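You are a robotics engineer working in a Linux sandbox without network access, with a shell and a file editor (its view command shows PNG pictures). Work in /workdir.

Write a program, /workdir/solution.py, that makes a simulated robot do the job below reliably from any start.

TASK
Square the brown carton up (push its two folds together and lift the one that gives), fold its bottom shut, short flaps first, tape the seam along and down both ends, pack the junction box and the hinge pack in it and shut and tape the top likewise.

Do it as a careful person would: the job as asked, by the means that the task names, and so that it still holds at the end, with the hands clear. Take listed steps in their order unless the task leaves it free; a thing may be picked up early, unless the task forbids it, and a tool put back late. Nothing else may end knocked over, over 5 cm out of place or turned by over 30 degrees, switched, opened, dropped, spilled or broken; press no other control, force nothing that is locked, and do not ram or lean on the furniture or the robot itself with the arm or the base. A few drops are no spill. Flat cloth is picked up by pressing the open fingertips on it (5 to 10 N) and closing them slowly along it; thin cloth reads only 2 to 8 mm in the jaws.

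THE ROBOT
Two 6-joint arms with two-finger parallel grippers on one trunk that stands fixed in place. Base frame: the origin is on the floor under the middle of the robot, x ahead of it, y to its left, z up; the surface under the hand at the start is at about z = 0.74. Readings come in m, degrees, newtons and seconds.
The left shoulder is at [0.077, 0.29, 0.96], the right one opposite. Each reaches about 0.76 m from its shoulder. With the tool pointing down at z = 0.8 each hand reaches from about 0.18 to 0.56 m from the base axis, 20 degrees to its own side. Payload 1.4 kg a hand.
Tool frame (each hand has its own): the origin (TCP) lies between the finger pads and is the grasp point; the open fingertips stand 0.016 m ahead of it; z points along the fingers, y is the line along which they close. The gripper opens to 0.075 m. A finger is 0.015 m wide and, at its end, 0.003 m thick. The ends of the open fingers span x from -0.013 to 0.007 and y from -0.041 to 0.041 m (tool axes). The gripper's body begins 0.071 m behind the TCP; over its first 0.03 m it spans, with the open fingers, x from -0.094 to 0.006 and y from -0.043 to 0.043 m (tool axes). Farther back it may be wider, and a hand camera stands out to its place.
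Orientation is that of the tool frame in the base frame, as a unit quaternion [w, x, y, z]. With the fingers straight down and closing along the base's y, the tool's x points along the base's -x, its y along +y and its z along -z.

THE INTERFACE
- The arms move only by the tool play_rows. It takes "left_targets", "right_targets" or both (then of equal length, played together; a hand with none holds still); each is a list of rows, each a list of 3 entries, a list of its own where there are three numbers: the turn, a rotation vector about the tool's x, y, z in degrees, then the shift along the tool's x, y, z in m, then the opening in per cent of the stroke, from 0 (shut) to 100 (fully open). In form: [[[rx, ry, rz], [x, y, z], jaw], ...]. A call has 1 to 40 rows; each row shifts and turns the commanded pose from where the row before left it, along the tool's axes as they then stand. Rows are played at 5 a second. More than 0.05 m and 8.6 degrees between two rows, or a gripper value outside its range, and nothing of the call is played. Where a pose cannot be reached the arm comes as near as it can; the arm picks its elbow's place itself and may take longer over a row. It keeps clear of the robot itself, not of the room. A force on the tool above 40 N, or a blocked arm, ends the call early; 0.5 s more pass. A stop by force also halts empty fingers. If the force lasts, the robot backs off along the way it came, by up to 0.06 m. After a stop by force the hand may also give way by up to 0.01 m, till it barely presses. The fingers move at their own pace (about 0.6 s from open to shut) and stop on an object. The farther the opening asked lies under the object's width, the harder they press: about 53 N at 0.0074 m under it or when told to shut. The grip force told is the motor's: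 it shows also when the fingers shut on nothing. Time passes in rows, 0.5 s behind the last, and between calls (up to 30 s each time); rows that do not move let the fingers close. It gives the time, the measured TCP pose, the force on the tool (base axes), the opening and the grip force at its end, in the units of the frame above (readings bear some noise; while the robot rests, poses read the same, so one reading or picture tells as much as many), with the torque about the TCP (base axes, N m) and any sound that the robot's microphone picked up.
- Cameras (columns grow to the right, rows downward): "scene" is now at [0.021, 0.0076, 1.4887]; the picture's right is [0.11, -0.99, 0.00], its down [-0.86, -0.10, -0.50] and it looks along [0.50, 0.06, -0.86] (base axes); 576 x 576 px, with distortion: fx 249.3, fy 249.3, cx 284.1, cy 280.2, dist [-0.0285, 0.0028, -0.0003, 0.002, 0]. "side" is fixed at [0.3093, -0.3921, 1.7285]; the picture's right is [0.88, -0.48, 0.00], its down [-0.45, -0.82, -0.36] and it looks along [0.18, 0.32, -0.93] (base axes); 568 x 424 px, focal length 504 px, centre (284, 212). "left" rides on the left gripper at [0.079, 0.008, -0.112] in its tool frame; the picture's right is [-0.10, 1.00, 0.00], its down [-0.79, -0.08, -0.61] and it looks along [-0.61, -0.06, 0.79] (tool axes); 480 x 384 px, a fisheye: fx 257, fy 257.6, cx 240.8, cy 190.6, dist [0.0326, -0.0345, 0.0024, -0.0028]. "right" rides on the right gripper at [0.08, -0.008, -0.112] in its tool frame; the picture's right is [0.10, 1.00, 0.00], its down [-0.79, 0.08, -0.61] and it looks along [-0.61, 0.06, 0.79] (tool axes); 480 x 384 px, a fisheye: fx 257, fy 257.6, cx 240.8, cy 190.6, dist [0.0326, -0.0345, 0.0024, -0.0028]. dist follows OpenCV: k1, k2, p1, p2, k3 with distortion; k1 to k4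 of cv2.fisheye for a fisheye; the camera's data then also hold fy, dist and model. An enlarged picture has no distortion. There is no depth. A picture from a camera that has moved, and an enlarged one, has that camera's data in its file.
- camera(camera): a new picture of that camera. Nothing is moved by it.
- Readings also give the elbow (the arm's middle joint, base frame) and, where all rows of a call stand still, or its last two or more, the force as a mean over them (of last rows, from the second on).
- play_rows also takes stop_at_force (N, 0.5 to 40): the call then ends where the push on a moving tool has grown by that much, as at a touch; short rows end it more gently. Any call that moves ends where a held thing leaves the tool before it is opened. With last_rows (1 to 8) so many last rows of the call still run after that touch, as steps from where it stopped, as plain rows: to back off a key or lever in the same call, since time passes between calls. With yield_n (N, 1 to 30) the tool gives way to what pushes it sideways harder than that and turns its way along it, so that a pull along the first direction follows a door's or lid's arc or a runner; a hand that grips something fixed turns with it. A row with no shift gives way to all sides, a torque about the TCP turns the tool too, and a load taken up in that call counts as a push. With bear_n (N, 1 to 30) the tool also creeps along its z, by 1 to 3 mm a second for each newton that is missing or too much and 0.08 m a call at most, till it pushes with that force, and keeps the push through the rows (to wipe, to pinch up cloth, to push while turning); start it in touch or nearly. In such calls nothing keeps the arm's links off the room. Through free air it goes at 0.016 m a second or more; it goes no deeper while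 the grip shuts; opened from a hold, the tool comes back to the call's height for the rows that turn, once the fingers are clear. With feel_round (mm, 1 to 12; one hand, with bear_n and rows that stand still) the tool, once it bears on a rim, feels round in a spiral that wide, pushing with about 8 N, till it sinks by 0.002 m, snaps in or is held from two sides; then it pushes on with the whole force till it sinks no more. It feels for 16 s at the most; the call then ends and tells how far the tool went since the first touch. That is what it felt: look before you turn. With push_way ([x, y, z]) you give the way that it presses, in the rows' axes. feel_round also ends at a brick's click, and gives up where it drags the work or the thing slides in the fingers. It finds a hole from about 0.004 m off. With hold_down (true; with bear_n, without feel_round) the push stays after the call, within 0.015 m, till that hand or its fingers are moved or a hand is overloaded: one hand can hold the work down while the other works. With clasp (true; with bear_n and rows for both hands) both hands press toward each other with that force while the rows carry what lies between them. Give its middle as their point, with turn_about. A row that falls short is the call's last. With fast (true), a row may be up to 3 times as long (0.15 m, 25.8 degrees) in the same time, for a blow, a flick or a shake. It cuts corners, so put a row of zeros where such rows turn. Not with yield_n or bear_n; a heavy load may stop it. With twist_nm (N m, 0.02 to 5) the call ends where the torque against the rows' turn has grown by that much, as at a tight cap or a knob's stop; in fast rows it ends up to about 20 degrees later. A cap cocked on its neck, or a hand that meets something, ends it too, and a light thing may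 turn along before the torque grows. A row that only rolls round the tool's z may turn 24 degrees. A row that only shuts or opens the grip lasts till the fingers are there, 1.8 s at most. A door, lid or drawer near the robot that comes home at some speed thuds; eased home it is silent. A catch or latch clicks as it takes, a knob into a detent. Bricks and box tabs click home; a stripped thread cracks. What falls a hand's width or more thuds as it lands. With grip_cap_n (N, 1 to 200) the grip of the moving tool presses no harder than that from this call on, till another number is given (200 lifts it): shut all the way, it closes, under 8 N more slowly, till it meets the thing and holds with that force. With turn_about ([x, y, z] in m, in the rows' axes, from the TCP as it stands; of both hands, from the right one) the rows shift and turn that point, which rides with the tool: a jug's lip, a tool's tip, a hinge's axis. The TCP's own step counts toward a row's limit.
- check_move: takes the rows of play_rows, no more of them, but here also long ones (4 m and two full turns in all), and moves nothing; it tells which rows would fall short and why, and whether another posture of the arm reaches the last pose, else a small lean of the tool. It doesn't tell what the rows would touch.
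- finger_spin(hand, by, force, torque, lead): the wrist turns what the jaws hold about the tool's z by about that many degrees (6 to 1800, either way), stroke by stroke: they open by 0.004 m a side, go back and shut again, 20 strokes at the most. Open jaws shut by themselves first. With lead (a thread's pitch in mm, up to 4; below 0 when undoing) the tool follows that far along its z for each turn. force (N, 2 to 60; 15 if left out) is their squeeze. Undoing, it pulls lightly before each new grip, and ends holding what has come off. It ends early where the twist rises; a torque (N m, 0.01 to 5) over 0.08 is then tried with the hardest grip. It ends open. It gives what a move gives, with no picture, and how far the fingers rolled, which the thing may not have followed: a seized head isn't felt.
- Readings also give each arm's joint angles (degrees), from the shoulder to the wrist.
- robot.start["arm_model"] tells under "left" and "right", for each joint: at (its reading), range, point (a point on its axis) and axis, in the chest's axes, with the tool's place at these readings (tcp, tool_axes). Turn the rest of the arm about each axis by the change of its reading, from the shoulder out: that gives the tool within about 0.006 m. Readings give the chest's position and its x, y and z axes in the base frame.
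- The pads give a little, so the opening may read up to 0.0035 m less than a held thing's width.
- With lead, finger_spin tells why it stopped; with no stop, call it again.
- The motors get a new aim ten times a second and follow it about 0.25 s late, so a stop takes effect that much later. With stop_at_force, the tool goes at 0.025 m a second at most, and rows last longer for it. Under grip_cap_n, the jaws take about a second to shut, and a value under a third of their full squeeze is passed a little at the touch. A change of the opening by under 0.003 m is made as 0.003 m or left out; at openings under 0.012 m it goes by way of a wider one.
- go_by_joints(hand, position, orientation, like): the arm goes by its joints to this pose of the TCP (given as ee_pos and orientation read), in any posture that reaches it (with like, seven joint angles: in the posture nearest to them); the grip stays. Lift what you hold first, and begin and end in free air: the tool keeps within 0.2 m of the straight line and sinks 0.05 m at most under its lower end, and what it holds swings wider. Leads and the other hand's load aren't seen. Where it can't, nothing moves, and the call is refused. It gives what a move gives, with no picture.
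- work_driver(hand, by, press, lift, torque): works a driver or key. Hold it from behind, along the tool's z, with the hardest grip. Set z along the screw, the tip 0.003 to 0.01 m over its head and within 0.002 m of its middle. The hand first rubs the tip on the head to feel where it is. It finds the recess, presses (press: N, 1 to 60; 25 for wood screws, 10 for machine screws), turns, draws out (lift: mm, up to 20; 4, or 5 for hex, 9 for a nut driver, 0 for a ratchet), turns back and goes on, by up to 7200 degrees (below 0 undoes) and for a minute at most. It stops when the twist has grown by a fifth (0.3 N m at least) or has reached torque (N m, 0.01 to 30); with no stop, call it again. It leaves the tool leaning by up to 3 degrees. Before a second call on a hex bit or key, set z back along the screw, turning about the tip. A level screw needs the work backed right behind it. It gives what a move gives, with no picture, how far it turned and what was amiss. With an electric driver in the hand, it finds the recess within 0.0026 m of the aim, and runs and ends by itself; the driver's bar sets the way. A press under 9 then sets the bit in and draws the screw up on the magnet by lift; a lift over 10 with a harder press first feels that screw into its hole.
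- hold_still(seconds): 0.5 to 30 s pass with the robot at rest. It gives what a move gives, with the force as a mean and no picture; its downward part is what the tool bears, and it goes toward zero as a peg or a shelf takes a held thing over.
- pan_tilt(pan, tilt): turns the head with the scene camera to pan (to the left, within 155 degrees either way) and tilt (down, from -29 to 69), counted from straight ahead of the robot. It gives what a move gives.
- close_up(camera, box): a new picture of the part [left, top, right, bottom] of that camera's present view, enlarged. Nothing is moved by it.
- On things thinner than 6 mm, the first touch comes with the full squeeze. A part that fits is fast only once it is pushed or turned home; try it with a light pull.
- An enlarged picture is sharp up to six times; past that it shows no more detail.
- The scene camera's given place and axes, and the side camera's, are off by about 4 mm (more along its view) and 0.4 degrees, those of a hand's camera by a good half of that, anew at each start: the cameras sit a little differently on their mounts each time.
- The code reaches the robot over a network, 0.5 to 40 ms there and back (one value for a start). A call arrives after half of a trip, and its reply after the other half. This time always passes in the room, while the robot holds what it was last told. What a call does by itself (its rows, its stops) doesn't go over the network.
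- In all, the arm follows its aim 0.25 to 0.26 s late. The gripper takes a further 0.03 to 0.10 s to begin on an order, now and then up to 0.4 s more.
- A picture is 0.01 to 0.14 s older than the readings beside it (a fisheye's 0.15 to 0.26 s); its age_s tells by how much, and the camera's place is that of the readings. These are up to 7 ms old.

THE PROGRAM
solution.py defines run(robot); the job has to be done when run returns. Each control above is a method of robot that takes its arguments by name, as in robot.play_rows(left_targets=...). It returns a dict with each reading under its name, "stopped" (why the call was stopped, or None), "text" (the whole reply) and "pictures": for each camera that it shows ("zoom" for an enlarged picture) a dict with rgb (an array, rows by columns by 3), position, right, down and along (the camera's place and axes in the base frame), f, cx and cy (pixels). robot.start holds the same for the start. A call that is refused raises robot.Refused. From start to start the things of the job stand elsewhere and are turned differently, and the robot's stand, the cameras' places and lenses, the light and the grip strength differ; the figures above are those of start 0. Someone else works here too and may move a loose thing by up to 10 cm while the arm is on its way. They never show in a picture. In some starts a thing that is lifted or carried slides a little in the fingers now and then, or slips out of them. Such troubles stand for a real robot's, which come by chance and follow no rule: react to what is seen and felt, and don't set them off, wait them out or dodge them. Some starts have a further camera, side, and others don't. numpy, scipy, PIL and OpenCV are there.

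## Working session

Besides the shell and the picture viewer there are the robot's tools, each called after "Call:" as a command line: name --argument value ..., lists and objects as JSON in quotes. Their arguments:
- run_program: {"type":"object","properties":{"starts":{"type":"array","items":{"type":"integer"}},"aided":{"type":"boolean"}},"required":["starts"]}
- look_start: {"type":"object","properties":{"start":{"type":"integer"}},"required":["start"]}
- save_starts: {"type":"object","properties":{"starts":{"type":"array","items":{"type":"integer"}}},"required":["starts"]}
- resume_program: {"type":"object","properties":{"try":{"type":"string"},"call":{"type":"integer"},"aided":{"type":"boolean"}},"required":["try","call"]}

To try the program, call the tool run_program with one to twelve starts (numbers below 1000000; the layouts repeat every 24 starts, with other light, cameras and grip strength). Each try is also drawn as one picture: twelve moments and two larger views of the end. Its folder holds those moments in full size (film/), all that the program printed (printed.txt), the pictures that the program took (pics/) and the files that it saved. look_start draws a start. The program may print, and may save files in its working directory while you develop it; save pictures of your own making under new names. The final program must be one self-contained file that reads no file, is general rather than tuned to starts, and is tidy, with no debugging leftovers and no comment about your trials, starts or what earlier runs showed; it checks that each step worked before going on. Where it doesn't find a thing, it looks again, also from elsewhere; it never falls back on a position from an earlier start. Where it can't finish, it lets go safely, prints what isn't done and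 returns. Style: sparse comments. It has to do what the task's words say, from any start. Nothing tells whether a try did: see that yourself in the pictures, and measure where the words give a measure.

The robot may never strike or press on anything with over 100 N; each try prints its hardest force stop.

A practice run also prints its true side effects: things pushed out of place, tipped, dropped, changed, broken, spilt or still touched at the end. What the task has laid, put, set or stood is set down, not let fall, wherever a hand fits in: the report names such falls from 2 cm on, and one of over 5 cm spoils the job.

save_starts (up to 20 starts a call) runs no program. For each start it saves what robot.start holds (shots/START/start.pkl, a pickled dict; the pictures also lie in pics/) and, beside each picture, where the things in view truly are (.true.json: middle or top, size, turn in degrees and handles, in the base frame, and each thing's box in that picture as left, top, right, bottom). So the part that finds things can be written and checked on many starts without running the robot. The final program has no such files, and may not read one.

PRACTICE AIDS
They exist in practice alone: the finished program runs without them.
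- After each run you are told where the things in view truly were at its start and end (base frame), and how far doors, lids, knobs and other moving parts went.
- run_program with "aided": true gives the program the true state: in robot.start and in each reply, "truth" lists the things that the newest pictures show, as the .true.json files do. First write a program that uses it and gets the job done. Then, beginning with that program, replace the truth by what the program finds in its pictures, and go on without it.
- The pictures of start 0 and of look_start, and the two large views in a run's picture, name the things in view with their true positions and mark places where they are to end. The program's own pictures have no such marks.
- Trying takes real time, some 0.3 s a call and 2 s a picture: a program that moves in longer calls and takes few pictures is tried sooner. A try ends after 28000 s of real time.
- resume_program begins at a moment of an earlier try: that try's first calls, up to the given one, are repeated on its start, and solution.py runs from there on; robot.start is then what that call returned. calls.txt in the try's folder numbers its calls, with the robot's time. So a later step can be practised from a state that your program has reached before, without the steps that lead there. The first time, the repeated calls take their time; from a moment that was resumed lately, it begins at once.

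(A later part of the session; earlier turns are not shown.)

```bash
cd /workdir && cat src/plan.py src/box.py src/job.py src/dev.py
```

```text
LIMB = 0.04
ATTITUDES = np.array([down(yaw, lean, toward) for lean in range(0, 95, 10)
                      for toward in np.linspace(-180, 180, 1 + round(30 * np.sin(np.radians(lean))), endpoint=False)
                      for yaw in range(-180, 180, 15)])


def hull(opening):
    """Points on the hand in tool axes, and the room that each should have."""
    points = []
    for s in (-1, 1):
        for d in (0.012, 0.027, 0.042, 0.058, 0.074):
            points += [(x, s * (opening / 2 + 0.003 + 0.31 * d), 0.016 - d) for x in np.linspace(0.006, -0.004 - 1.23 * d, 2 + int(d / 0.018))]
        points += [(x, s * y, z) for x in (-0.094, -0.06, -0.027, 0.006) for y in (0.015, 0.043) for z in (-0.073, -0.097)]
        points += [(x, s * 0.018, z) for x in (0.035, 0.068, 0.1) for z in (-0.107, -0.137)]
    points += [(x - 0.044, y, z) for x, y in zip(*arc(0.034, np.arange(0, 360, 60))) for z in (-0.13, -0.165, -0.195)]
    points = np.array(points)
    return points, np.minimum(0.22 * np.hypot(points[:, 0], points[:, 2] - 0.016), 0.02)


def carried(T, points):
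    return points @ np.swapaxes(T[..., :3, :3], -1, -2) + T[..., None, :3, 3]


def distance(points, solids):
    least = np.full(points.shape[:-1], np.inf)
    for P, half in solids:
        d = abs(at(inv(P), points)) - half
        least = np.minimum(least, np.linalg.norm(np.maximum(d, 0), axis=-1) + np.minimum(d.max(-1), 0))
    return least


def room(T, solids, opening=0.0):
    """The hand's clearance at poses T; 1 is ample, 0 is a touch."""
    points, need = hull(opening)
    return (distance(carried(T, points), solids) / need).min(-1)


def forearm(side, T):
    """The middles of balls of radius LIMB that fill the forearm and the wrist."""
    q = ik(side, T)[0]
    out = np.stack([np.cos(q[..., 0]), np.sin(q[..., 0]), 0 * q[..., 0]], -1)
    way = lambda pitch: out * np.cos(pitch)[..., None] - Z * np.sin(pitch)[..., None]
    elbow = BASE[side] + 0.02 * out + UPPER * way(q[..., 1] - np.pi / 2)
    fore, pitch = FORE * way(q[..., 1] + q[..., 2] - FORE_BEND), q[..., 1:4].sum(-1)
    wrist = elbow + fore + WRIST * way(pitch)
    return np.stack([elbow + t * fore for t in (0.4, 0.6, 0.8, 1)] + [wrist, wrist + 0.045 * way(pitch - np.pi / 2)], -2)


def ease(side, T, solids, opening=0.0):
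    score = ik(side, T)[1] / 18
    fine = score > 0
    score[fine] = np.min([score[fine], room(T[fine], solids, opening), (distance(forearm(side, T[fine]), solids).min(-1) - LIMB) / 0.02], 0)
    return score


def clearance(side, T, solids, opening):
    points = np.r_[hull(opening)[0], [TIP + Y * opening / 2, TIP - Y * opening / 2]]
    return np.minimum(distance(carried(T, points), solids).min(-1), distance(forearm(side, T), solids).min(-1) - LIMB)


def tips(p, R, point=TIP):
    T = np.tile(np.eye(4), (len(R), 1, 1))
    T[:, :3, :3], T[:, :3, 3] = R, p - R @ point
    return T


def attitude(side, stations, opening=0.0, like=None, among=ATTITUDES):
    """The one attitude of the tool that best serves all (tip place, solids) stations."""
    score = np.full(len(among), 1.0)
    for p, _ in stations:
        score = np.minimum(score, ik(side, tips(p, among))[1] / 18)
    for p, solids in stations:
        fine = score > min(0.3, score.max() - 0.01)
        score[fine] = np.minimum(score[fine], room(tips(p, among[fine]), solids, opening))
        score[~fine] -= 9
    best = np.argmax(score + (0 if like is None else 0.1 * np.einsum("nij,ij->n", among, like)))
    return among[best], score[best]


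def body(T, opening=0.0):
    """The hand as solids."""
    parts = (((-0.012, 0, -0.002), (0.018, opening / 2 + 0.008, 0.016)), ((-0.034, 0, -0.038), (0.04, opening / 2 + 0.02, 0.02)),
             ((-0.044, 0, -0.08), (0.05, max(0.043, opening / 2 + 0.026), 0.022)), ((-0.044, 0, -0.15), (0.034, 0.036, 0.05)), ((0.045, 0, -0.122), (0.055, 0.018, 0.016)))
    return [(T @ pose(p), vec(*half)) for p, half in parts]


def pair(paths, scores, opening=0.0, tries=40):
    """The best left and right path, with the hands clear of each other."""
    left, right = (np.argsort(-scores[s])[:tries * k] for s, k in (("left", 1), ("right", 8)))
    points = carried(paths["right"][right], hull(opening)[0])
    best = -np.inf, None
    for i in left:
        if scores["left"][i] <= best[0]:
            break
        gap = np.min([distance(points[:, k], body(T, opening)).min(-1) for k, T in enumerate(paths["left"][i])], 0)
        wrists = np.linalg.norm((paths["right"][right] - paths["left"][i]) @ np.r_[-TCP, 1], axis=-1).min(-1) - 0.145
        score = np.minimum(np.minimum(scores["right"][right], np.minimum(gap, wrists) / 0.02), scores["left"][i])
        if score.max() > best[0]:
            best = score.max(), dict(left=i, right=right[score.argmax()])
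    return best




LONG, SHORT, FLAP, BOARD = 0.2, 0.14, 0.0714, 0.0035
CREASES = (0.0456, 0.0418)


def boards(angle, flaps):
    """The carton's walls, bottom flaps and top flaps as (pose, half sizes); x runs along a long wall, y from bottom to top."""
    c, s = arc(SHORT, angle)
    a, b = vec(-LONG / 2, 0, -SHORT / 2), vec(LONG / 2, 0, -SHORT / 2)
    ring = [a, b, b + vec(c, 0, s), a + vec(c, 0, s), a]
    walls, lids = [], []
    for i in range(4):
        along = unit(ring[i + 1] - ring[i])
        W = pose((ring[i] + ring[i + 1]) / 2, frame(np.cross(along, Y), Y)) @ pose(-Z * BOARD / 2)
        walls.append((W, vec((LONG, SHORT)[i % 2] / 2, CREASES[i % 2], BOARD / 2)))
    for i, bend in enumerate(flaps):
        (W, half), end = walls[i % 4], 1 if i > 3 else -1
        lids.append((W @ pose(Y * end * half[1], rot(X, end * bend)) @ pose(Y * end * FLAP / 2), vec(half[0] - 0.003, FLAP / 2, BOARD / 2)))
    return walls + lids


SIGN = {"left": 1, "right": -1}
PARK = {"left": pose((0.2, 0.47, 1.0), down(50, 10)), "right": pose((0.17, -0.5, 1.0), down(-60, 10))}
SURVEY = ((0.36, 0.27, 0.97, 60, 10, -20), (0.44, 0.2, 0.93, 10, 15, -10), (0.42, 0.14, 0.9, -20, 45, -70),
          (0.46, 0.16, 0.92, -30, 45, -25), (0.42, 0.17, 0.97, -95, 20, -40))


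class Job:
    def __init__(self, bot):
        self.bot, self.robot = bot, bot.robot
        self.z = 0.74

    def move(self, jaws=None, rest=0, **goals):
        return self.bot.play(**{s: self.bot.swing(s, T) for s, T in goals.items()}, jaws=jaws, rest=rest)

    def zoom(self, point, size):
        u, v = project(self.scene, point)
        half = size / 2 * self.scene["f"] / ((point - self.scene["position"]) @ self.scene["along"])
        box = np.clip([u - half, v - half, u + half, v + half], 0, self.pixels).round().astype(int).tolist()
        cam = self.robot.close_up(camera="scene", box=box)["pictures"]["zoom"]
        return placed({k: cam[k] for k in ("rgb", "f", "cx", "cy")}, view(self.scene))

    def survey(self):
        bot = self.bot
        self.move(**PARK)
        self.robot.pan_tilt(pan=-12, tilt=58)
        self.scene = dict(self.robot.camera(camera="scene")["pictures"]["scene"].items())
        self.pixels = len(self.scene["rgb"])
        cams = [self.scene] + [self.zoom(vec(0.52, y, self.z), 0.55) for y in (0.15, -0.45, -0.15)]
        top = mosaic(cams, self.z)
        L = at(inv(cartontruth(bot)[0]), grid(self.z))
        usable = (abs(L[..., 0] - 0.07) > 0.19) | (abs(L[..., 1]) > 0.14)
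        shots = []
        for x, y, z, yaw, lean, toward in SURVEY:
            self.move(rest=1, **{s: pose((x, k * y - 0.08, z), down(k * yaw, lean, k * toward)) for s, k in SIGN.items()})
            for s in SIDES:
                cam = dict(self.robot.camera(camera=s)["pictures"][s].items())
                found = locate(cam, top, self.z, usable)
                if found:
                    shots.append((s, ik(s, bot.read(s))[0], inv(bot.read(s)) @ view(cam), cam, *found[1:]))
        self.scene, self.z, arms = calibrate(self.scene, self.z, shots)
        self.scene.pop("rgb")
        print("calib", [len(s[4]) for s in shots], "z", self.z, bot.truth["junction box"]["foot_top_z"][0], [np.degrees(a[:6]).round(1) for a in arms.values()])
        for s in SIDES:
            bot.offset[s] = arms[s][:6]
            bot.cmd[s] = bot.hand(s)
        self.mount = {s: nudged(mount, arms[s][6:]) for s, _, mount, *_ in shots}
        self.move(**{s: pose((0.36, k * 0.2 - 0.05, 0.95), down(-k * 20, 20)) for s, k in SIGN.items()})


import copy, pickle, time, os, json
np.set_printoptions(precision=4, suppress=True, linewidth=200)


class Counter:
    def __init__(self, robot, n):
        self._r, self.n, self.start, self.Refused = robot, n, robot.start, robot.Refused

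    def __getattr__(self, name):
        f = getattr(self._r, name)
        def call(**k):
            self.n += 1
            return f(**k)
        return call


class Dev(Bot):
    job = None

    def __init__(self, robot):
        st = globals().get("RESUME")
        Bot.__init__(self, Counter(robot, st["n"] if st else 0))
        self.log, self.truth, self.cams = [], {}, {}
        if st:
            self.cmd = {s: np.array(v) for s, v in st["cmd"].items()}
            self.sent = {s: np.array(v) for s, v in st["sent"].items()}
            self.drag = {s: np.array(v) for s, v in st["drag"].items()}
            self.jaw = st["jaw"]
            self.truth = st["truth"]
            self.offset, self.load = st["offset"], st["load"]
        self.note(robot.start)

    def note(self, r):
        self.fresh = set()
        for t in r.get("truth", []) or []:
            n = t["name"].replace("brown carton ", "")
            self.truth[n] = t
            self.fresh.add(n)

    def after(self):
        self.note(self.last)
        self.log.append(dict(n=self.robot.n, offset=dict(self.offset), load=dict(self.load), job=copy.deepcopy({k: v for k, v in vars(self.job).items() if k not in ("bot", "robot", "top")}) if self.job else None, cmd={s: T.tolist() for s, T in self.cmd.items()}, sent={s: T.tolist() for s, T in self.sent.items()}, drag={s: T.tolist() for s, T in self.drag.items()}, jaw=dict(self.jaw), truth=dict(self.truth), fresh=list(self.fresh),
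                             r={k: v for k, v in self.last.items() if k not in ("pictures", "truth")}))
        pickle.dump(self.log, open("log.pkl", "wb"))
        extra = [l for l in self.last["text"].split("\n") if not re.match(r"(left|right)[_ ](ee_pos|orientation|force|mean force|torque|opening|finger_force|joint|elbow)|chest|head|clock|stopped in|stops so far", l)]
        if extra:
            print("   >>", self.robot.n, extra)

    def show(self, tag, *sides):
        print(f"[{self.robot.n}] {tag}", end="")
        for s in sides:
            M, C = self.hand(s), self.cmd[s]
            print(f" {s[0].upper()}: p", M[:3, 3].round(3), "dp", ((M[:3, 3] - C[:3, 3]) * 1000).round(0).astype(int),
                  "F", self.force(s).round(0).astype(int), "op", round(self.opening(s) * 1000, 1), end="")
        print()

    def carton(self):
        T = self.truth
        f = lambda n: (("%d" if n in self.fresh else "(%d)") % T[n]["now"]) if n in T else "?"
        c = T.get("inside", {})
        print("     walls", f("left wall"), f("right wall"), f("back wall"), "| bot LRFB", *[f(s + " bottom flap") for s in ("left", "right", "front", "back")],
              "| top", *[f(s + " top flap") for s in ("left", "right", "front", "back")], "|", c.get("top"), c.get("yaw"),
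              *([T["brown carton"]["centre"], T["brown carton"]["tilt"]] if "brown carton" in self.fresh else []))

    def zoom(self, cam, P, size):
        if cam not in self.cams or cam in SIDES:
            self.cams[cam] = {k: v for k, v in self.robot.camera(camera=cam)["pictures"][cam].items()}
        c = self.cams[cam]
        u = project(c, P)
        h = size / 2 * c["f"] / ((np.asarray(P) - c["position"]) @ c["along"])
        H, W = c["rgb"].shape[:2]
        box = [max(0, u[0] - h), max(0, u[1] - h), min(W, u[0] + h), min(H, u[1] + h)]
        try:
            r = self.robot.close_up(camera=cam, box=[int(round(v)) for v in box])
        except self.robot.Refused as e:
            print("zoom refused", e); return
        self.note(r)
        r["pictures"]["zoom"]["rgb"]
        return r["pictures"]["zoom"]

    def head(self, P):
        d = np.asarray(P) - vec(0, 0, 1.5)
        self.last = self.robot.pan_tilt(pan=float(np.degrees(np.arctan2(d[1], d[0]))), tilt=float(min(68, np.degrees(np.arctan2(-d[2], np.hypot(*d[:2]))))))
        self.cams.pop("scene", None)
        self.after()


def quiet(fn):
    """Sends the prints to out.txt."""
    def run(robot):
        import contextlib, traceback
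        with open("out.txt", "w") as f, contextlib.redirect_stdout(f):
            try:
                fn(robot)
            except Exception:
                traceback.print_exc(file=f)
    return run


def flat(b):
    c=b.truth["inside"]; z=b.truth["junction box"]["foot_top_z"][0]
    return pose([c["top"][0],c["top"][1],z],rot(Z,c["yaw"]))@pose([0,0.0397,0]), c["yaw"]


def gunframe(b):
    g = b.truth["red tape gun"]
    return pose(g["handles"][0], rot(Z, g["yaw"]))


def guntruth(b):
    g = b.truth["red tape gun"]; h = vec(*g["handles"][0]); d = vec(*g["centre"]) - h
    R0 = b.read("right")[:3, :3] @ (b.job.H[:3, :3] if hasattr(b.job, "H") else np.array([[0, 0, -1], [0, 1, 0], [1, 0, 0.0]]))
    def err(w):
        R = expm(w) @ R0
        return np.r_[(R @ vec(0.0933, 0.0173, 0) - d) * 10, R[2, 2] - np.cos(np.radians(g["tilt"])), w * 0.02]
    return pose(h, expm(least_squares(err, np.zeros(3)).x) @ R0)


WALLS = ("front", "right", "back", "left")


def cartontruth(b):
    T = b.truth
    th = [T[n]["now"] if n != "back wall" else 180 - T[n]["now"] for n in ("left wall", "right wall", "back wall") if n in b.fresh] or [getattr(b, "th", 2 if "left wall" not in T else T["left wall"]["now"])]
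    b.th = th = th[0]
    names = ["brown carton"] + [w + " wall" for w in WALLS[1:]] + [w + e for e in (" bottom flap", " top flap") for w in WALLS]
    flaps = vec(*[T[n]["now"] if n in T else 0 for n in names[4:]])
    A, B = [], []
    for n, (P, half) in zip(names, boards(th, flaps)):
        if n in b.fresh:
            A.append(P[:3, 3]); B.append(T[n]["centre"])
            if "pivot" in T[n] and "flap" in n:
                A.append(at(P, Y * FLAP / 2 * (1 if "bottom" in n else -1))); B.append(T[n]["pivot"])
    if "inside" in b.fresh:
        A.append(vec(0, -0.0397, 0)); B.append(T["inside"]["top"])
    c = T.get("brown carton") or T["inside"]
    K = T.get("K")
    if K is None:
        K = pose(T["inside"]["top"], rot(Z, c["yaw"])) @ pose(Y * 0.0397)
    if len(A) > 1:
        A, B = np.array(A), np.array(B)
        K = nudged(K, least_squares(lambda d: np.r_[(at(nudged(K, d), A) - B).ravel(), d * 0.002], np.zeros(6)).x)
    T["K"] = K
    return K, th, flaps


class Aided(Work):
    def see(self):
        return cartontruth(self.bot)

    def gun(self):
        return gunframe(self.bot)

    def others(self):
        return [(pose(t["centre"], rot(Z, t["yaw"])), vec(*t["size"]) / 2) for n, t in self.bot.truth.items() if n in ("junction box", "hinge pack", "red tape gun") and t["foot_top_z"][0] < self.z + 0.003]


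def begin(robot):
    b = Dev(robot)
    j = Aided(b)
    b.job = j
    if "RESUME" in globals():
        vars(j).update(RESUME["job"])
    def st(tag, *sides):
        K, th, f = cartontruth(b)
        s = f"[{b.robot.n}] {tag} K{K[:3, 3].round(3)} ypr{Rotation.from_matrix(K[:3, :3]).as_euler('ZYX', True).round().astype(int)} th {th:.0f} FRBL {f.round().astype(int)}"
        for h in sides:
            s += f" {h[0].upper()}{(at(inv(K) @ b.hand(h), TIP) * 1000).round().astype(int)} F{b.force(h).round().astype(int)} o{b.opening(h) * 1000:.1f}"
        print(re.sub(r"\[ +", "[", re.sub(" +", " ", s)))
    def snap(size=0.45, cam="side", P=None):
        b.zoom(cam if cam != "side" or "side" in robot.start["pictures"] else "scene", cartontruth(b)[0][:3, 3] if P is None else P, size)
    globals().update(st=st, snap=snap)
    return b, j
GROL = vec(0.2345, -0.0335, 0)


def GR(h, a):
    x = vec(np.cos(np.radians(a)), 0, -np.sin(np.radians(a))); y = vec(-x[2], 0, x[0])
    return rot(Z, h) @ np.column_stack([x, y, np.cross(x, y)])


def gst(b, tag):
    G = guntruth(b); K, th, f = cartontruth(b)
    print(b.robot.n, tag, "K", K[:3, 3].round(3), round(heading(K[:3, 0])), "roller", (at(inv(K) @ G, GROL) * 1000).round(), "head", np.degrees(np.arctan2(G[0, 2], -G[1, 2])).round(), "alpha", np.degrees(np.arctan2(-G[2, 0], G[2, 1])).round(), "tilt", b.truth["red tape gun"]["tilt"], "F", b.force("right").round(),
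          "" if "red tape gun" in b.fresh else "STALE", [(n, {k: v for k, v in t.items() if k != "box"}) for n, t in b.truth.items() if "tape" in n and "gun" not in n])
```

```bash
cd /workdir && cat src/work.py
```

```text
ORIGIN = np.zeros(3)
CUBE = np.array([(x, y, z) for x in (-1, 1) for y in (-1, 1) for z in (-1, 1)])
REST = {s: pose((0.36, k * 0.27 - 0.05, 1.03), down(-k * 15, 35)) for s, k in SIGN.items()}
NOSE, ROLLER, GUN_MIDDLE = vec(0.246, 0, -0.029), vec(0.2345, -0.0335, 0), vec(0.11, 0.015, 0)


class Work(Job):
    def around(self, *carton, but=None):
        solids = [(pose((0.5, 0, self.z - 0.1)), vec(1, 1, 0.1))] + self.others()
        if carton:
            K, angle, flaps = carton
            solids += [(K @ P, half) for n, (P, half) in enumerate(boards(angle, flaps)) if n - 4 != but]
        return solids

    def flat(self):
        K, angle, flaps = self.see()
        yaw = heading(K[:3, 0])
        return pose((*K[:2, 3], self.z), rot(Z, yaw)), yaw, angle, flaps

    def take_flap(self, back=0.0025):
        bot = self.bot
        C, yaw, *_ = self.flat()
        R = down(yaw + 180, 50, yaw + 90)
        hold = lambda h: tip(at(C, (0.075, 0.02, h)), down(-30, 45, -50))
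        edge = lambda v, h: tip(at(C, (0.125, v, h)), R, vec(0, 0.0375, 0.016))
        self.move(left=hold(0.06), right=edge(-0.13, 0.04), jaws=dict(left=0, right=100))
        bot.play(left=bot.line("left", hold(0.02), speed=0.06), right=bot.line("right", edge(-0.128, 0.004), speed=0.06), rest=1); st("table", "left", "right")
        bot.go("right", edge(-0.107, 0.003), speed=0.02, rest=1); st("touch", "right")
        bot.go("left", hold(0.009), pressing("left", hold(0.009), -Z * 16), speed=0.05, rest=1); st("press", "left", "right")
        A = bot.cmd["right"] @ pose(-Z * back)
        bot.go("right", A, rest=1)
        bot.go("right", A @ pose(-Y * 0.03), speed=0.02, rest=1); st("hooked", "right")
        bot.grip("right", 0, grip_cap_n=40); st("pinch", "right")
        bot.go("left", hold(0.012), hold(0.06)); st("free", "right")

    def crack_open(self):
        bot = self.bot
        C, yaw, _, flaps = self.flat()
        U = C[:3, 0]
        u, v, h = at(inv(C) @ bot.hand("right"), ORIGIN); print(u, v, h)
        stop = lambda h: tip(at(C, (-0.085, -0.02, h)), down(yaw + 80, 32, -45))
        self.move(left=stop(0.05))
        bot.go("left", stop(0.005), speed=0.05)

        def opened(a, push=20):
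            c, s = arc(SHORT, a)
            T = pose(at(C, (u - SHORT + c, v, 0.048 + s)), down(yaw + 180, np.interp(a, (0, 45), (50, 58)), yaw + 90))
            return pressing("right", T, (c * Z - s * U) * push + Z, ORIGIN)

        bot.go("right", *[opened(a) for a in (15, 30, 45)], speed=0.05, rest=2); st("lifted", "right")
        bot.go("right", *[opened(a, 0) for a in (30, 15, 5)], speed=0.06); st("lowered", "right")
        bot.grip("right", 60)
        bot.play(left=bot.line("left", stop(0.06)), right=bot.line("right", shifted(bot.cmd["right"] @ pose(-Z * 0.05), -Z * 0.01), shifted(bot.cmd["right"] @ pose(-Z * 0.05), Z * 0.06))); st("free")

    def push_folds(self):
        bot = self.bot
        C, yaw, angle, _ = self.flat()
        U = C[:3, 0]
        stop = lambda u, h: tip(at(C, (u, -0.01, h)), down(yaw + 90, 55, yaw + 20))

        def push(a, force=0.0, off=0.0):
            c, s = arc(1, a)
            u, h = (SHORT * c + 0.006, SHORT * s - 0.02) if a < 90 else (0.12 * c + 0.006 * s, 0.12 * s - 0.004 * c)
            along = (c * Z - s * U) - (c * U + s * Z) * np.interp(a, (20, 90, 130, 175), (2, 0.8, 0.8, 0))
            return pressing("right", tip(at(C, (0.1 + u + off, -0.01, BOARD + h)), down(yaw + 90, 25, yaw + 150)), unit(along) * force)

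        self.move(left=stop(-0.12, 0.05), right=shifted(push(angle, 0, 0.025), Z * 0.05), jaws=dict(left=0, right=0))
        bot.play(left=bot.line("left", stop(-0.115, 0.004), stop(-0.098, 0.003), speed=0.05), right=bot.line("right", push(angle, 0, 0.02), push(angle), speed=0.05)); st("ready", "left", "right")
        left = [pressing("left", stop(-0.102, 0.003), U * 2)]
        bot.play(left=left, right=[push(a, 1.5 + a / 45) for a in np.arange(angle, 120, 4)]); st("a120", "left", "right")
        angles = np.linspace(120, 142, 8)
        bot.play(left=[stop(u, 0.003) for u in np.linspace(-0.104, -0.125, 8)], right=[push(a, 1.5 + a / 45) for a in angles], rest=25); st("top", "left", "right")
        bot.play(right=[push(a) for a in np.arange(135, 75, -6)] + [push(80, 0, 0.02)], rest=2); st("back", "right")
        bot.play(left=bot.line("left", stop(-0.15, 0.02), stop(-0.16, 0.08)), right=bot.line("right", shifted(bot.cmd["right"], Z * 0.05))); st("free")

    def route(self, side, B, solids):
        bot = self.bot
        A, opening = bot.cmd[side], max(bot.opening(side), bot.jaw[side] * 0.00075)
        best = -np.inf, None
        clear = lambda T, up, back: shifted(T @ pose(-Z * back), Z * up)
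        ways = [[]] + [[clear(T, up, back) for T in ends] for up, back in ((0, 0.05), (0.06, 0), (0.06, 0.05), (0.13, 0)) for ends in ((A,), (B,), (A, B))]
        ways += [[*way[:1], REST[side], *way[1:]] for way in ways[::3]]
        for way in ways:
            path = [A]
            for T in way + [B]:
                path += bot.swing(side, T, path[-1])
            ramp = np.arange(len(path)) * 0.25
            loss = 0.0
            for weight, score in ((1, clearance(side, np.array(path), solids, opening) / 0.025), (0.3, ik(side, np.array(path))[1] / 8)):
                loss += weight * (np.minimum(np.minimum(score[0] + ramp / 3, score[-1] + ramp[::-1] / 3), 1) - score).max()
            if -loss > best[0]:
                best = -loss, path[1:]
            if loss < 0.1:
                break
        if best[0] < -0.4: print("!! route", side, best[0])
        return best[1]

    def travel(self, solids, jaws=None, **goals):
        return self.bot.play(**{s: self.route(s, T, solids) for s, T in goals.items()}, jaws=jaws)

    def carry(self, K, flaps, goal):
        bot = self.bot
        shape = boards(90, flaps)
        corners = np.concatenate([at(P, half * CUBE) for P, half in shape])
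        over = lambda T, h: shifted(T, Z * (self.z + h - at(T, corners)[:, 2].min()))
        steps = 2 + int(max(np.degrees(np.linalg.norm(logm(goal[:3, :3] @ K[:3, :3].T))) / 3, np.linalg.norm((goal - K)[:2, 3]) / 0.008))
        way = [K] + [over(blend(K, goal, t), 0.02) for t in np.linspace(0, 1, steps)] + [over(goal, -0.002)]
        holds = {}
        for s in SIDES:
            end = np.sign(K[1, 0]) * SIGN[s]
            grips = [tip(vec(end * (LONG / 2 + BOARD), 0, 0), rot(X, a) @ frame(rot(Z, end * slant) @ Y, end * Z))
                     for slant in (66, 70, 62, 58) for a in range(0, 360, 10)]
            grips = np.array(grips)
            score = np.min([ease(s, T @ grips, self.around(T, 90, flaps), 0.05) for T in way[::5] + way[-1:]], 0)
            holds[s] = grips[np.minimum(score, 1).argmax()], end
            print("grip", s, score.max(), np.unravel_index(np.minimum(score, 1).argmax(), (4, 36)))
        beside = lambda T, gap: {s: T @ shifted(G, X * end * gap) for s, (G, end) in holds.items()}
        clasp = lambda Ts, force=7: {s: [pressing(s, T @ G, -T[:3, 0] * end * force + Z * 0.4) for T in Ts] for s, (G, end) in holds.items()}
        slide = lambda goals, speed: bot.play(**{s: bot.line(s, T, speed=speed) for s, T in goals.items()})
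        self.travel(self.around(K, 90, flaps), dict(left=66, right=66), **beside(K, 0.025)); st("beside", *SIDES)
        slide(beside(K, 0), 0.04); st("touch", *SIDES)
        bot.play(**{s: [pressing(s, K @ G, -K[:3, 0] * end * f) for f in range(1, 8)] for s, (G, end) in holds.items()}, rest=1); st("clasp", *SIDES)
        bot.play(**clasp([blend(K, way[1], t) for t in (0.2, 0.5, 0.8)]))
        for k in range(1, len(way) - 1, 6):
            bot.play(**clasp(way[:-1][k:k + 6])); st("way", *SIDES)
            if np.linalg.norm((self.see()[0] - way[:-1][k:k + 6][-1])[:3, 3]) > 0.04: snap(); raise Halt("lost")
        bot.play(**clasp([blend(way[-2], way[-1], t) for t in (0.3, 0.6, 0.8, 1)]), rest=1); st("down", *SIDES)
        bot.play(**{s: [pressing(s, way[-1] @ G, -way[-1][:3, 0] * end * f) for f in range(6, -1, -1)] for s, (G, end) in holds.items()})
        slide(beside(way[-1], 0.03), 0.04); st("free", *SIDES)

    def flight(self, K, flaps, goal, height=0.02):
        corners = np.concatenate([at(P, half * CUBE) for P, half in boards(90, flaps)])
        over = lambda T, h: shifted(T, Z * (self.z + h - at(T, corners)[:, 2].min()))
        steps = 2 + int(max(np.degrees(np.linalg.norm(logm(goal[:3, :3] @ K[:3, :3].T))) / 5, np.linalg.norm((goal - K)[:2, 3]) / 0.012))
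        return [K] + [over(blend(K, goal, t), height) for t in np.linspace(0, 1, steps)] + [over(goal, -0.002)]

    def lift_by_flap(self, K, angle, flaps, goal, among):
        bot = self.bot
        way, best = self.flight(K, flaps, goal), (-9,)
        for i in among:
            (B, half), end = boards(angle, flaps)[4 + i], 1 if i > 3 else -1
            options = [(s, g, k) for s in np.arange(-0.06, 0.07, 0.02) if abs(s) < half[0] - 0.02 for g in range(-50, 60, 10) for k in (1, -1)]
            grips = np.array([B @ pose((s, end * (FLAP / 2 - 0.018), 0), frame(rot(Z, g) @ Y * -end, k * Z)) for s, g, k in options])
            solids = lambda T: [S for n, S in enumerate(self.around(T, angle, flaps)[::-1]) if n != 7 - i]
            for side in SIDES:
                score = np.min([ease(side, T @ grips, solids(T), 0.01) for T in way[::3] + way[-1:]]
                               + [ease(side, T @ grips @ pose(-Z * 0.045), solids(T), 0.03) for T in (K, way[-1])], 0)
                score = np.minimum(score, 1) - [abs(s) * 2 + abs(g) / 500 for s, g, _ in options]

                best = max(best, (score.max(), side, i, grips[score.argmax()]))
        _, side, i, G = best; print("pinch plan", best[:3])
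        if best[0] < -0.1: raise Halt("no grip")
        self.travel(self.around(K, angle, flaps), {side: 40}, **{**REST, side: K @ G @ pose(-Z * 0.06)})
        bot.go(side, K @ G, speed=0.06, rest=1); st("at", side)
        bot.grip(side, 0, grip_cap_n=40); st("pinch", side)
        if bot.opening(side) < 0.001: raise Halt("missed")
        bot.go(side, way[1] @ G, speed=0.05); st("up", side)
        bot.play(**{side: [T @ G for T in way[1:-1]]}); st("over", side)
        bot.go(side, way[-1] @ G, speed=0.04, rest=1); st("down", side)
        bot.grip(side, 40)
        bot.go(side, way[-1] @ G @ pose(-Z * 0.055)); st("free", side)

    def fold(self, K, angle, flaps, first, top, force):
        """Folds two opposite flaps in, each with the pad of a hand that straddles it."""
        bot, end = self.bot, 1 if first > 3 else -1
        start = min(flaps[first], flaps[first + 2])
        stations = np.linspace(start, top, 4)
        opening = lambda a: np.interp(a, (65, 85), (0.038, 0.014))

        def bent(a):
            now = np.array(flaps, float)
            now[[first, first + 2]] = a
            return now

        def hand(i, style, a, gap=0.002):
            shift, lean, tilt, flip = style
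            shape = boards(angle, bent(a))
            W, B = (K @ shape[i % 4][0])[:3, :3], K @ shape[4 + i][0]
            R = rot(np.cross(W[:, 2], Z), lean + np.interp(a, (0, 60, 100, 150), (-5, 5, 3, -10))) @ rot(W[:, 2], tilt) @ frame(-Z, flip * W[:, 2])
            point = vec(0.006 * np.clip(-3 * R[2, 0], 0, 1), -flip * opening(a) / 2, 0.016)
            return tip(at(B, (shift * (1 if i == first else -1), end * (0.051 - FLAP / 2), -gap)), R, point), point, B[:3, 2]

        best = -np.inf,
        for shift in (0, -0.022, 0.022):
            styles = [(shift, lean, tilt, flip) for lean in range(0, 40, 10) for tilt in range(-64, 70, 8) for flip in (1, -1)]
            for share in (dict(left=first, right=first + 2), dict(left=first + 2, right=first)):
                paths = {s: np.array([[hand(i, style, a)[0] for a in stations] for style in styles]) for s, i in share.items()}
                scores = {s: np.min([ease(s, paths[s][:, k], self.around(K, angle, bent(a), but=i), opening(a)) for k, a in enumerate(stations)], 0).clip(None, 1)
                          - [abs(style[1] - 20) / 200 + abs(style[2]) / 600 for style in styles] for s, i in share.items()}
                score, picks = pair(paths, scores, 0.02)
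                if score > best[0]:
                    best = score, {s: (i, styles[picks[s]]) for s, i in share.items()}
        print("fold", best)
        plan = best[1]

        def push(s, a, force):
            T, point, _ = hand(*plan[s], a)
            return pressing(s, T, hand(*plan[s], np.interp(a, (0, 12, 80, 90, 150), (0, 2, 70, 88, 125)))[2] * force, point)

        def felt(a):
            p = sum(at(inv(K @ boards(angle, flaps)[i % 4][0]) @ bot.hand(s), hand(i, style, a)[1]) for s, (i, style) in plan.items()) / 2
            print("     r", round(np.hypot(p[2], end * p[1] - CREASES[first % 2]), 3), end=" ")
            return np.degrees(np.arctan2(p[2], end * p[1] - CREASES[first % 2] - 0.002))

        ready = {s: hand(*plan[s], flaps[plan[s][0]], 0.014)[0] for s in SIDES}
        jaws = lambda a: dict.fromkeys(SIDES, opening(a) / 0.00075)
        self.travel(self.around(K, angle, flaps), jaws(0), **{s: shifted(T, Z * 0.045) for s, T in ready.items()})
        bot.play(**{s: bot.line(s, T, speed=0.05) for s, T in ready.items()}); st("ready", *SIDES)
        bot.play(**{s: bot.line(s, push(s, start, 1), speed=0.03) for s in SIDES}); st("touch", *SIDES)
        now, pull = start, force / 2
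        for _ in range(16):
            aim = min(now + 14, top)
            ok = bot.play(**{s: [blend(bot.cmd[s], push(s, aim, pull), t) for t in (0.5, 1)] for s in SIDES}, jaws=jaws(aim))
            now = felt(aim); st(f"fold {now:.0f} {pull:.1f}", *SIDES)
            pull = np.clip(pull + np.clip((aim - now - 3) / 5, -1, 2), 1, 1.5 * force)
            if not ok or abs(self.see()[1] - 90) > 15 or np.linalg.norm((self.see()[0] - K)[:3, 3]) > 0.04: snap(); raise Halt("cut short")
            if now > top - 5:
                break
        snap()
        self.robot.hold_still(seconds=4)
        bot.play(**{s: [push(s, top - 25 * t, pull * max(0, 0.6 - t)) for t in np.linspace(0.2, 1, 5)] for s in SIDES})
        bot.play(**{s: bot.line(s, shifted(push(s, 80, 0), Z * 0.06), speed=0.07) for s in SIDES}); st("released", *SIDES)

    def roll(self, K, angle, flaps, first, top=76):
        """Pinches the long flaps at opposite ends and rolls them in."""
        bot, end = self.bot, 1 if first > 3 else -1

        def bent(t):
            now = np.array(flaps, float)
            now[[first, first + 2]] += t * (top - now[[first, first + 2]])
            return now

        board = lambda i, t: K @ boards(angle, bent(t))[4 + i][0]
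        options = [(tilt, flip) for tilt in range(30, 115, 5) for flip in (1, -1)]
        found = {}
        for s in SIDES:
            for i in (first, first + 2):
                k = np.sign(board(i, 0)[1, 0]) * SIGN[s]
                grips = np.array([pose((k * 0.088, end * (0.057 - FLAP / 2), 0), frame(-vec(k, end, 0) * (*arc(1, tilt)[::-1], 0), flip * Z)) for tilt, flip in options])
                score = np.min([ease(s, board(i, t) @ grips @ pose(-Z * back), self.around(K, angle, bent(t), but=i), wide)
                                for t, back, wide in ((0, 0.05, 0.04), (0, 0, 0.04), (0.3, 0, 0), (0.6, 0, 0), (0.9, 0, 0))], 0)
                score = np.minimum(score, 1) - [abs(tilt - 70) / 500 for tilt, _ in options]
                found[s, i] = score.max(), i, grips[score.argmax()]; print(s, i, score.max(), options[score.argmax()])
        plan = max(({s: found[s, i] for s, i in zip(SIDES, share)} for share in ((first, first + 2), (first + 2, first))), key=lambda p: min(v[0] for v in p.values()))
        hands = lambda t, back=0.0: {s: board(i, t) @ G @ pose(-Z * back) for s, (_, i, G) in plan.items()}
        self.travel(self.around(K, angle, flaps), dict.fromkeys(SIDES, 53), **hands(0, 0.05))
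        bot.play(**{s: bot.line(s, T, speed=0.06) for s, T in hands(0).items()}); st("ready", *SIDES)
        bot.play(jaws=dict.fromkeys(SIDES, 0), rest=2, grip_cap_n=45); st("pinch", *SIDES)
        for ts in np.linspace(0, 1, 16).reshape(4, 4):
            bot.play(**{s: [hands(t)[s] for t in ts] for s in SIDES}); st("roll", *SIDES)
        snap()
        self.robot.hold_still(seconds=5)
        bot.play(**{s: [hands(t)[s] for t in np.linspace(1, 0.55, 7)] for s in SIDES}); st("back", *SIDES)
        bot.play(jaws=dict.fromkeys(SIDES, 25), rest=1)
        bot.play(**{s: bot.line(s, T) for s, T in hands(0.55, 0.05).items()}); st("released", *SIDES)

    def gun_way(self, G, grip):
        """The hand's poses as the gun, loosely held, is stood up on its nose."""
        yaw = heading(G[:3, 0])
        first = max(range(0, 45, 5), key=lambda lean: min(ik("right", pose(at(G, grip + Z * h), down(yaw, lean)))[1] for h in (0, 0.08)) - lean / 4)
        return [pose(at(G, NOSE + rot(Y, 78 * t) @ (grip - NOSE)), down(yaw, first + (87 - first) * t)) for t in np.linspace(0, 1, 26)]

    def take_gun(self):
        bot, G = self.bot, self.gun()
        way = self.gun_way(G, -X * 0.008); print("way", ik("right", np.array(way))[1].round())
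        self.travel(self.around(*self.see()), dict(right=80), right=shifted(way[0], Z * 0.07))
        bot.go("right", way[0], speed=0.06)
        bot.grip("right", 0, grip_cap_n=6)
        bot.play(right=way, rest=2)
        bot.grip("right", 0, grip_cap_n=200)
        self.H = inv(way[-1]) @ G @ pose(NOSE, rot(Y, 78)) @ pose(-NOSE)
        bot.load["right"] = 3.3, at(self.H, GUN_MIDDLE)
        bot.go("right", shifted(way[-1], Z * 0.06))

    def lay_gun(self, G):
        bot = self.bot
        way = self.gun_way(G, inv(self.H)[:3, 3] * (1, 0, 1))
        T = G @ pose(NOSE, rot(Y, 78)) @ pose(-NOSE) @ inv(self.H)
        self.move(right=shifted(T, Z * 0.05))
        bot.go("right", T, speed=0.04, rest=1)
        bot.load["right"] = 0.0, TIP
        bot.grip("right", 0, grip_cap_n=6)
        bot.play(right=bot.line("right", way[-1]) + way[::-1], rest=1)
        bot.grip("right", 70, grip_cap_n=200)
        bot.go("right", shifted(way[0], Z * 0.07))
```

```bash
cd /workdir && cat src/eye.py; cat tools/mk.py tools/last.sh tools/lib.py tools/off.py tools/s1.py; cat exp/g.py
```

```text
def view(cam):
    return pose(cam["position"], frame(cam["along"], cam["down"]))


def placed(cam, T):
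    return dict(cam, position=T[:3, 3], right=T[:3, 0], down=T[:3, 1], along=T[:3, 2])


def project(cam, P):
    x, y, z = np.moveaxis(at(inv(view(cam)), P), -1, 0)
    if cam.get("model") == "fisheye":
        r = np.hypot(x, y) + 1e-12
        t = np.minimum(np.arctan2(r, z), 1.3)
        s = t * np.polyval([*cam["dist"][::-1], 1], t * t) / r
        x, y = x * s, y * s
    else:
        x, y = x / z, y / z
        if "dist" in cam:
            k1, k2, p1, p2, k3 = cam["dist"]
            r = x * x + y * y
            s = np.polyval([k3, k2, k1, 1], r)
            x, y = x * s + 2 * p1 * x * y + p2 * (r + 2 * x * x), y * s + p1 * (r + 2 * y * y) + 2 * p2 * x * y
    return np.stack([cam["cx"] + cam["f"] * x, cam["cy"] + cam.get("fy", cam["f"]) * y], -1) - 0.5


def sample(cam, P, image=None):
    """The picture's colours at a grid of points, and where it shows them."""
    uv = project(cam, P).astype(np.float32)
    image = cam["rgb"] if image is None else image
    h, w = image.shape[:2]
    seen = (uv[..., 0] > 1) & (uv[..., 0] < w - 2) & (uv[..., 1] > 1) & (uv[..., 1] < h - 2)
    if cam.get("model") == "fisheye":
        seen &= np.hypot(uv[..., 0] - cam["cx"], uv[..., 1] - cam["cy"]) < cam["f"]
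    return cv2.remap(image, uv[..., 0], uv[..., 1], cv2.INTER_LINEAR, borderMode=cv2.BORDER_REPLICATE), seen


CELL = 0.00125
CORNER = vec(0.1, -0.85)


def grid(z):
    x, y = np.meshgrid(CORNER[0] + CELL * np.arange(680), CORNER[1] + CELL * np.arange(1120), indexing="ij")
    return np.stack([x, y, np.full_like(x, z)], -1)


def mosaic(cams, z):
    G = grid(z)
    top = np.zeros(G.shape, np.uint8)
    for cam in cams:
        image, seen = sample(cam, G)
        top[seen] = image[seen]
    return top


def grain(rgb):
    g = np.log(rgb.astype(np.float32).sum(-1) + 20)
    return np.clip(cv2.GaussianBlur(g, (0, 0), 1.2) - cv2.GaussianBlur(g, (0, 0), 5), -0.08, 0.08)


def nudged(T, d):
    return pose(T[:3, 3] + d[:3], expm(d[3:6]) @ T[:3, :3])


def locate(cam, top, z, usable, reaches=(44, 8, 3)):
    """Matches a hand picture to the table's grain: the camera as it truly stands, table points and their pixels."""
    G, ref, half = grid(z), grain(top), 16
    for reach in reaches:
        image, seen = sample(cam, G)
        ray = G - cam["position"]
        seen &= np.linalg.norm(ray, axis=-1) < 2.2 * abs(ray[0, 0, 2])
        good = cv2.erode((seen & usable).astype(np.uint8), np.ones((2 * half, 2 * half), np.uint8))
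        mine, m = grain(image), half + reach
        a, b = [], []
        for i in range(m, G.shape[0] - m, 14):
            for j in range(m, G.shape[1] - m, 14):
                if not good[i, j]:
                    continue
                score = cv2.matchTemplate(ref[i - m:i + m + 1, j - m:j + m + 1], mine[i - half:i + half + 1, j - half:j + half + 1], cv2.TM_CCOEFF_NORMED)
                p, q = np.unravel_index(score.argmax(), score.shape)
                if score[p, q] > (0.55 if reach > 10 else 0.75) and 0 < p < 2 * reach and 0 < q < 2 * reach:
                    peak = [(s[2] - s[0]) / (4 * s[1] - 2 * s[0] - 2 * s[2] + 1e-9) for s in (score[p - 1:p + 2, q], score[p, q - 1:q + 2])]
                    a.append(G[i, j])
                    b.append(G[i, j] + CELL * vec(p - reach + peak[0], q - reach + peak[1], 0))
        if len(a) < 15:
            return None
        a, b = np.array(a), np.array(b)
        keep = cv2.findHomography(a[:, :2] * 1000, b[:, :2] * 1000, cv2.RANSAC, 3 if reach > 10 else 1.2)[1].ravel() > 0
        if keep.sum() < 15:
            return None
        points, pixels, V = b[keep], project(cam, a[keep]), view(cam)
        fit = least_squares(lambda d: np.r_[(project(placed(cam, nudged(V, d)), points) - pixels).ravel(), d[:3] * 50, d[3:] * 10], np.zeros(6), loss="soft_l1")
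        cam = placed(cam, nudged(V, fit.x))
    return cam, points, pixels


def calibrate(scene, z, shots):
    """Fits the scene camera's place, the table's height, the joints' offsets and the hand cameras' mounts to matched pictures."""
    spread = np.r_[[0.004] * 3, [0.007] * 3, 0.01, ([0.012, 0.012, 0.02, 0.05, 0.04, 0.05] + [0.002] * 3 + [0.004] * 3) * 2,
                   ([0.001] * 3 + [0.006] * 3) * len(shots)]

    def errors(x):
        out, eye = [x / spread], scene["position"] + x[:3]
        for i, (side, q, mount, cam, points, pixels) in enumerate(shots):
            arm, some = x[7 + 12 * SIDES.index(side):], slice(None, None, len(points) // 30 + 1)
            ray = (points[some] - scene["position"]) @ expm(x[3:6]).T
            T = nudged(fk(side, q + arm[:6] + droop(q)), x[31 + 6 * i:]) @ nudged(mount, arm[6:])
            out.append((project(placed(cam, T), eye + ray * (z + x[6] - eye[2]) / ray[:, 2:]) - pixels[some]).ravel() / 0.35)
        return np.concatenate(out)

    x = least_squares(errors, np.zeros(len(spread)), x_scale=spread, loss="soft_l1", f_scale=3, max_nfev=12).x
    return placed(scene, nudged(view(scene), x)), z + x[6], dict(left=x[7:19], right=x[19:31])
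#!/usr/bin/env python3
"""mk.py exp.py [run_dir call]: builds solution.py for an experiment"""
import sys,pickle,glob
src=''.join(open(f'/workdir/src/{n}.py').read() for n in ('kin','eye','box','plan','bot','job','work','dev'))
if len(sys.argv)>2:
    d=glob.glob(f'/workdir/runs/{sys.argv[2]}*')[0]
    log=pickle.load(open(d+'/log.pkl','rb')); n=int(sys.argv[3])
    e=dict([l for l in log if l['n']<=n][-1],n=n,r=None)
    src+='\nRESUME=pickle.loads(%r)\n'%pickle.dumps(e)
open('/workdir/solution.py','w').write(src+open(sys.argv[1]).read()+'\nrun=quiet(run)\n')
#!/bin/bash
# last.sh [cols] [height] [n]: prints the newest try's output and makes v/a.png of its last n zooms
d=$(ls -d /workdir/runs/* | tail -1); echo $d; cut -c1-260 $d/out.txt
ls $d/pics/*zoom.png >/dev/null 2>&1 && python3 /workdir/tools/mont.py /workdir/v/a.png ${1:-4} ${2:-360} $(ls $d/pics/*zoom.png | tail -${3:-${1:-4}})
exec(''.join(open(f'/workdir/src/{n}.py').read() for n in ('kin','eye','box','plan','bot','job','work','dev')))
exec(open('/workdir/tools/lib.py').read())
import glob
class Fake:
    Refused=Exception
    def __init__(s,r): s.start=r
def offline(prefix,n):
    global RESUME
    log=pickle.load(open(glob.glob(f'/workdir/runs/{prefix}*')[0]+'/log.pkl','rb'))
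    RESUME=[l for l in log if l['n']<=n][-1]
    b,j=begin(Fake(dict(RESUME['r'],pictures={})))
    b.fresh=set(RESUME['fresh'])
    return b,j
def logof(prefix):
    return pickle.load(open(glob.glob(f'/workdir/runs/{prefix}*')[0]+'/log.pkl','rb'))
exec(open('tools/lib.py').read())
def HG(beta,gx=0.0):
    R=rot(Y,-beta)@np.array([[0,0,-1],[0,1,0],[1,0,0.]])
    return pose(-R@vec(gx,0,0),R)
def arms(s,T): return [(pose(p),vec(1,1,1)*0.033) for p in forearm(s,T)]
GUN=[((0,0,0),(0.0625,0.011,0.015)),((0.125,0.022,0),(0.05,0.05,0.029)),((0.15,-0.012,-0.028),(0.09,0.03,0.002)),((0.2345,-0.0335,0),(0.012,0.012,0.028))]
def test(x,y,yaw,beta,top,gx=0.0):
    K=pose((x,y,top),rot(Z,yaw)); h=yaw+180; H=HG(beta,gx)
    G=lambda u,d,a,dh=0: tip(at(K,(u,0,-d)),GR(h+dh,a),GROL)
    def best(pts,alphas):
        m=[min(ik("right",G(u,d,a)@inv(H))[1] for u,d in pts) for a in alphas]
        return int(max(m)),alphas[int(np.argmax(m))]
    r=[best([(-0.1,-0.012),(0,-0.06),(0.1,-0.012)],range(10,110,10)),best([(0.116,0),(0.116,0.05),(0.15,0.03)],range(5,40,5)),best([(-0.116,-0.03),(-0.116,0.05),(-0.15,0.03)],range(90,125,10))]
    a=r[2][1]
    sol=[(pose((0.5,0,0.64)),vec(1,1,0.1)),(K@pose(-Z*0.1),vec(0.104,0.074,0.1))]
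    oth=[]
    for d in (0,0.05):
        g=G(-0.12,d,a); T=g@inv(H); oth+=[(g@pose(p),vec(*s)) for p,s in GUN]+body(T,0.022)+arms("right",T)
    bb=(-9,)
    for u in (-0.08,-0.04,0.02):
        for w in (-0.055,0.055):
            T=tips(at(K,(u,w,0)),ATTITUDES); sc=ease("left",T,sol); ok=sc>0.2
            if ok.any():
                s2=np.minimum(sc[ok],clearance("left",T[ok],oth,0)/0.03); i=s2.argmax(); z=T[ok][i][:3,2]
                bb=max(bb,(round(float(s2[i]),2),u,w,int(heading(z)),int(np.degrees(np.arccos(-z[2])))))
    return r,bb
for x in (0.43,0.52):
  for y in (-0.04,):
    for yaw in (-105,-90,-75,-60):
        for beta in (-45,-60,-75):
            print(x,y,yaw,beta,*[test(x,y,yaw,beta,top) for top in (0.905,0.835)])

def gunsetup(robot):
    b,j=begin(robot)
    K,th,f=j.see(); h=heading(-K[:3,0])
    H=[inv(b.hand("right"))@guntruth(b)] if not hasattr(j,"H") else [j.H]
    j.H=H[0]
    b.load["right"]=(3.0,at(H[0],(0.11,0.015,0)))
    T=lambda u,d,a,w=0,dh=0: tip(at(K,(u,-0.0474+d,w)),GR(h+dh,a),GROL)@inv(H[0])
    pr=lambda u,d,a,F,w=0,dh=0: pressing("right",T(u,d,a,w,dh),F,at(H[0],GROL))
    return b,j,K,K[:3,0],T,pr
```

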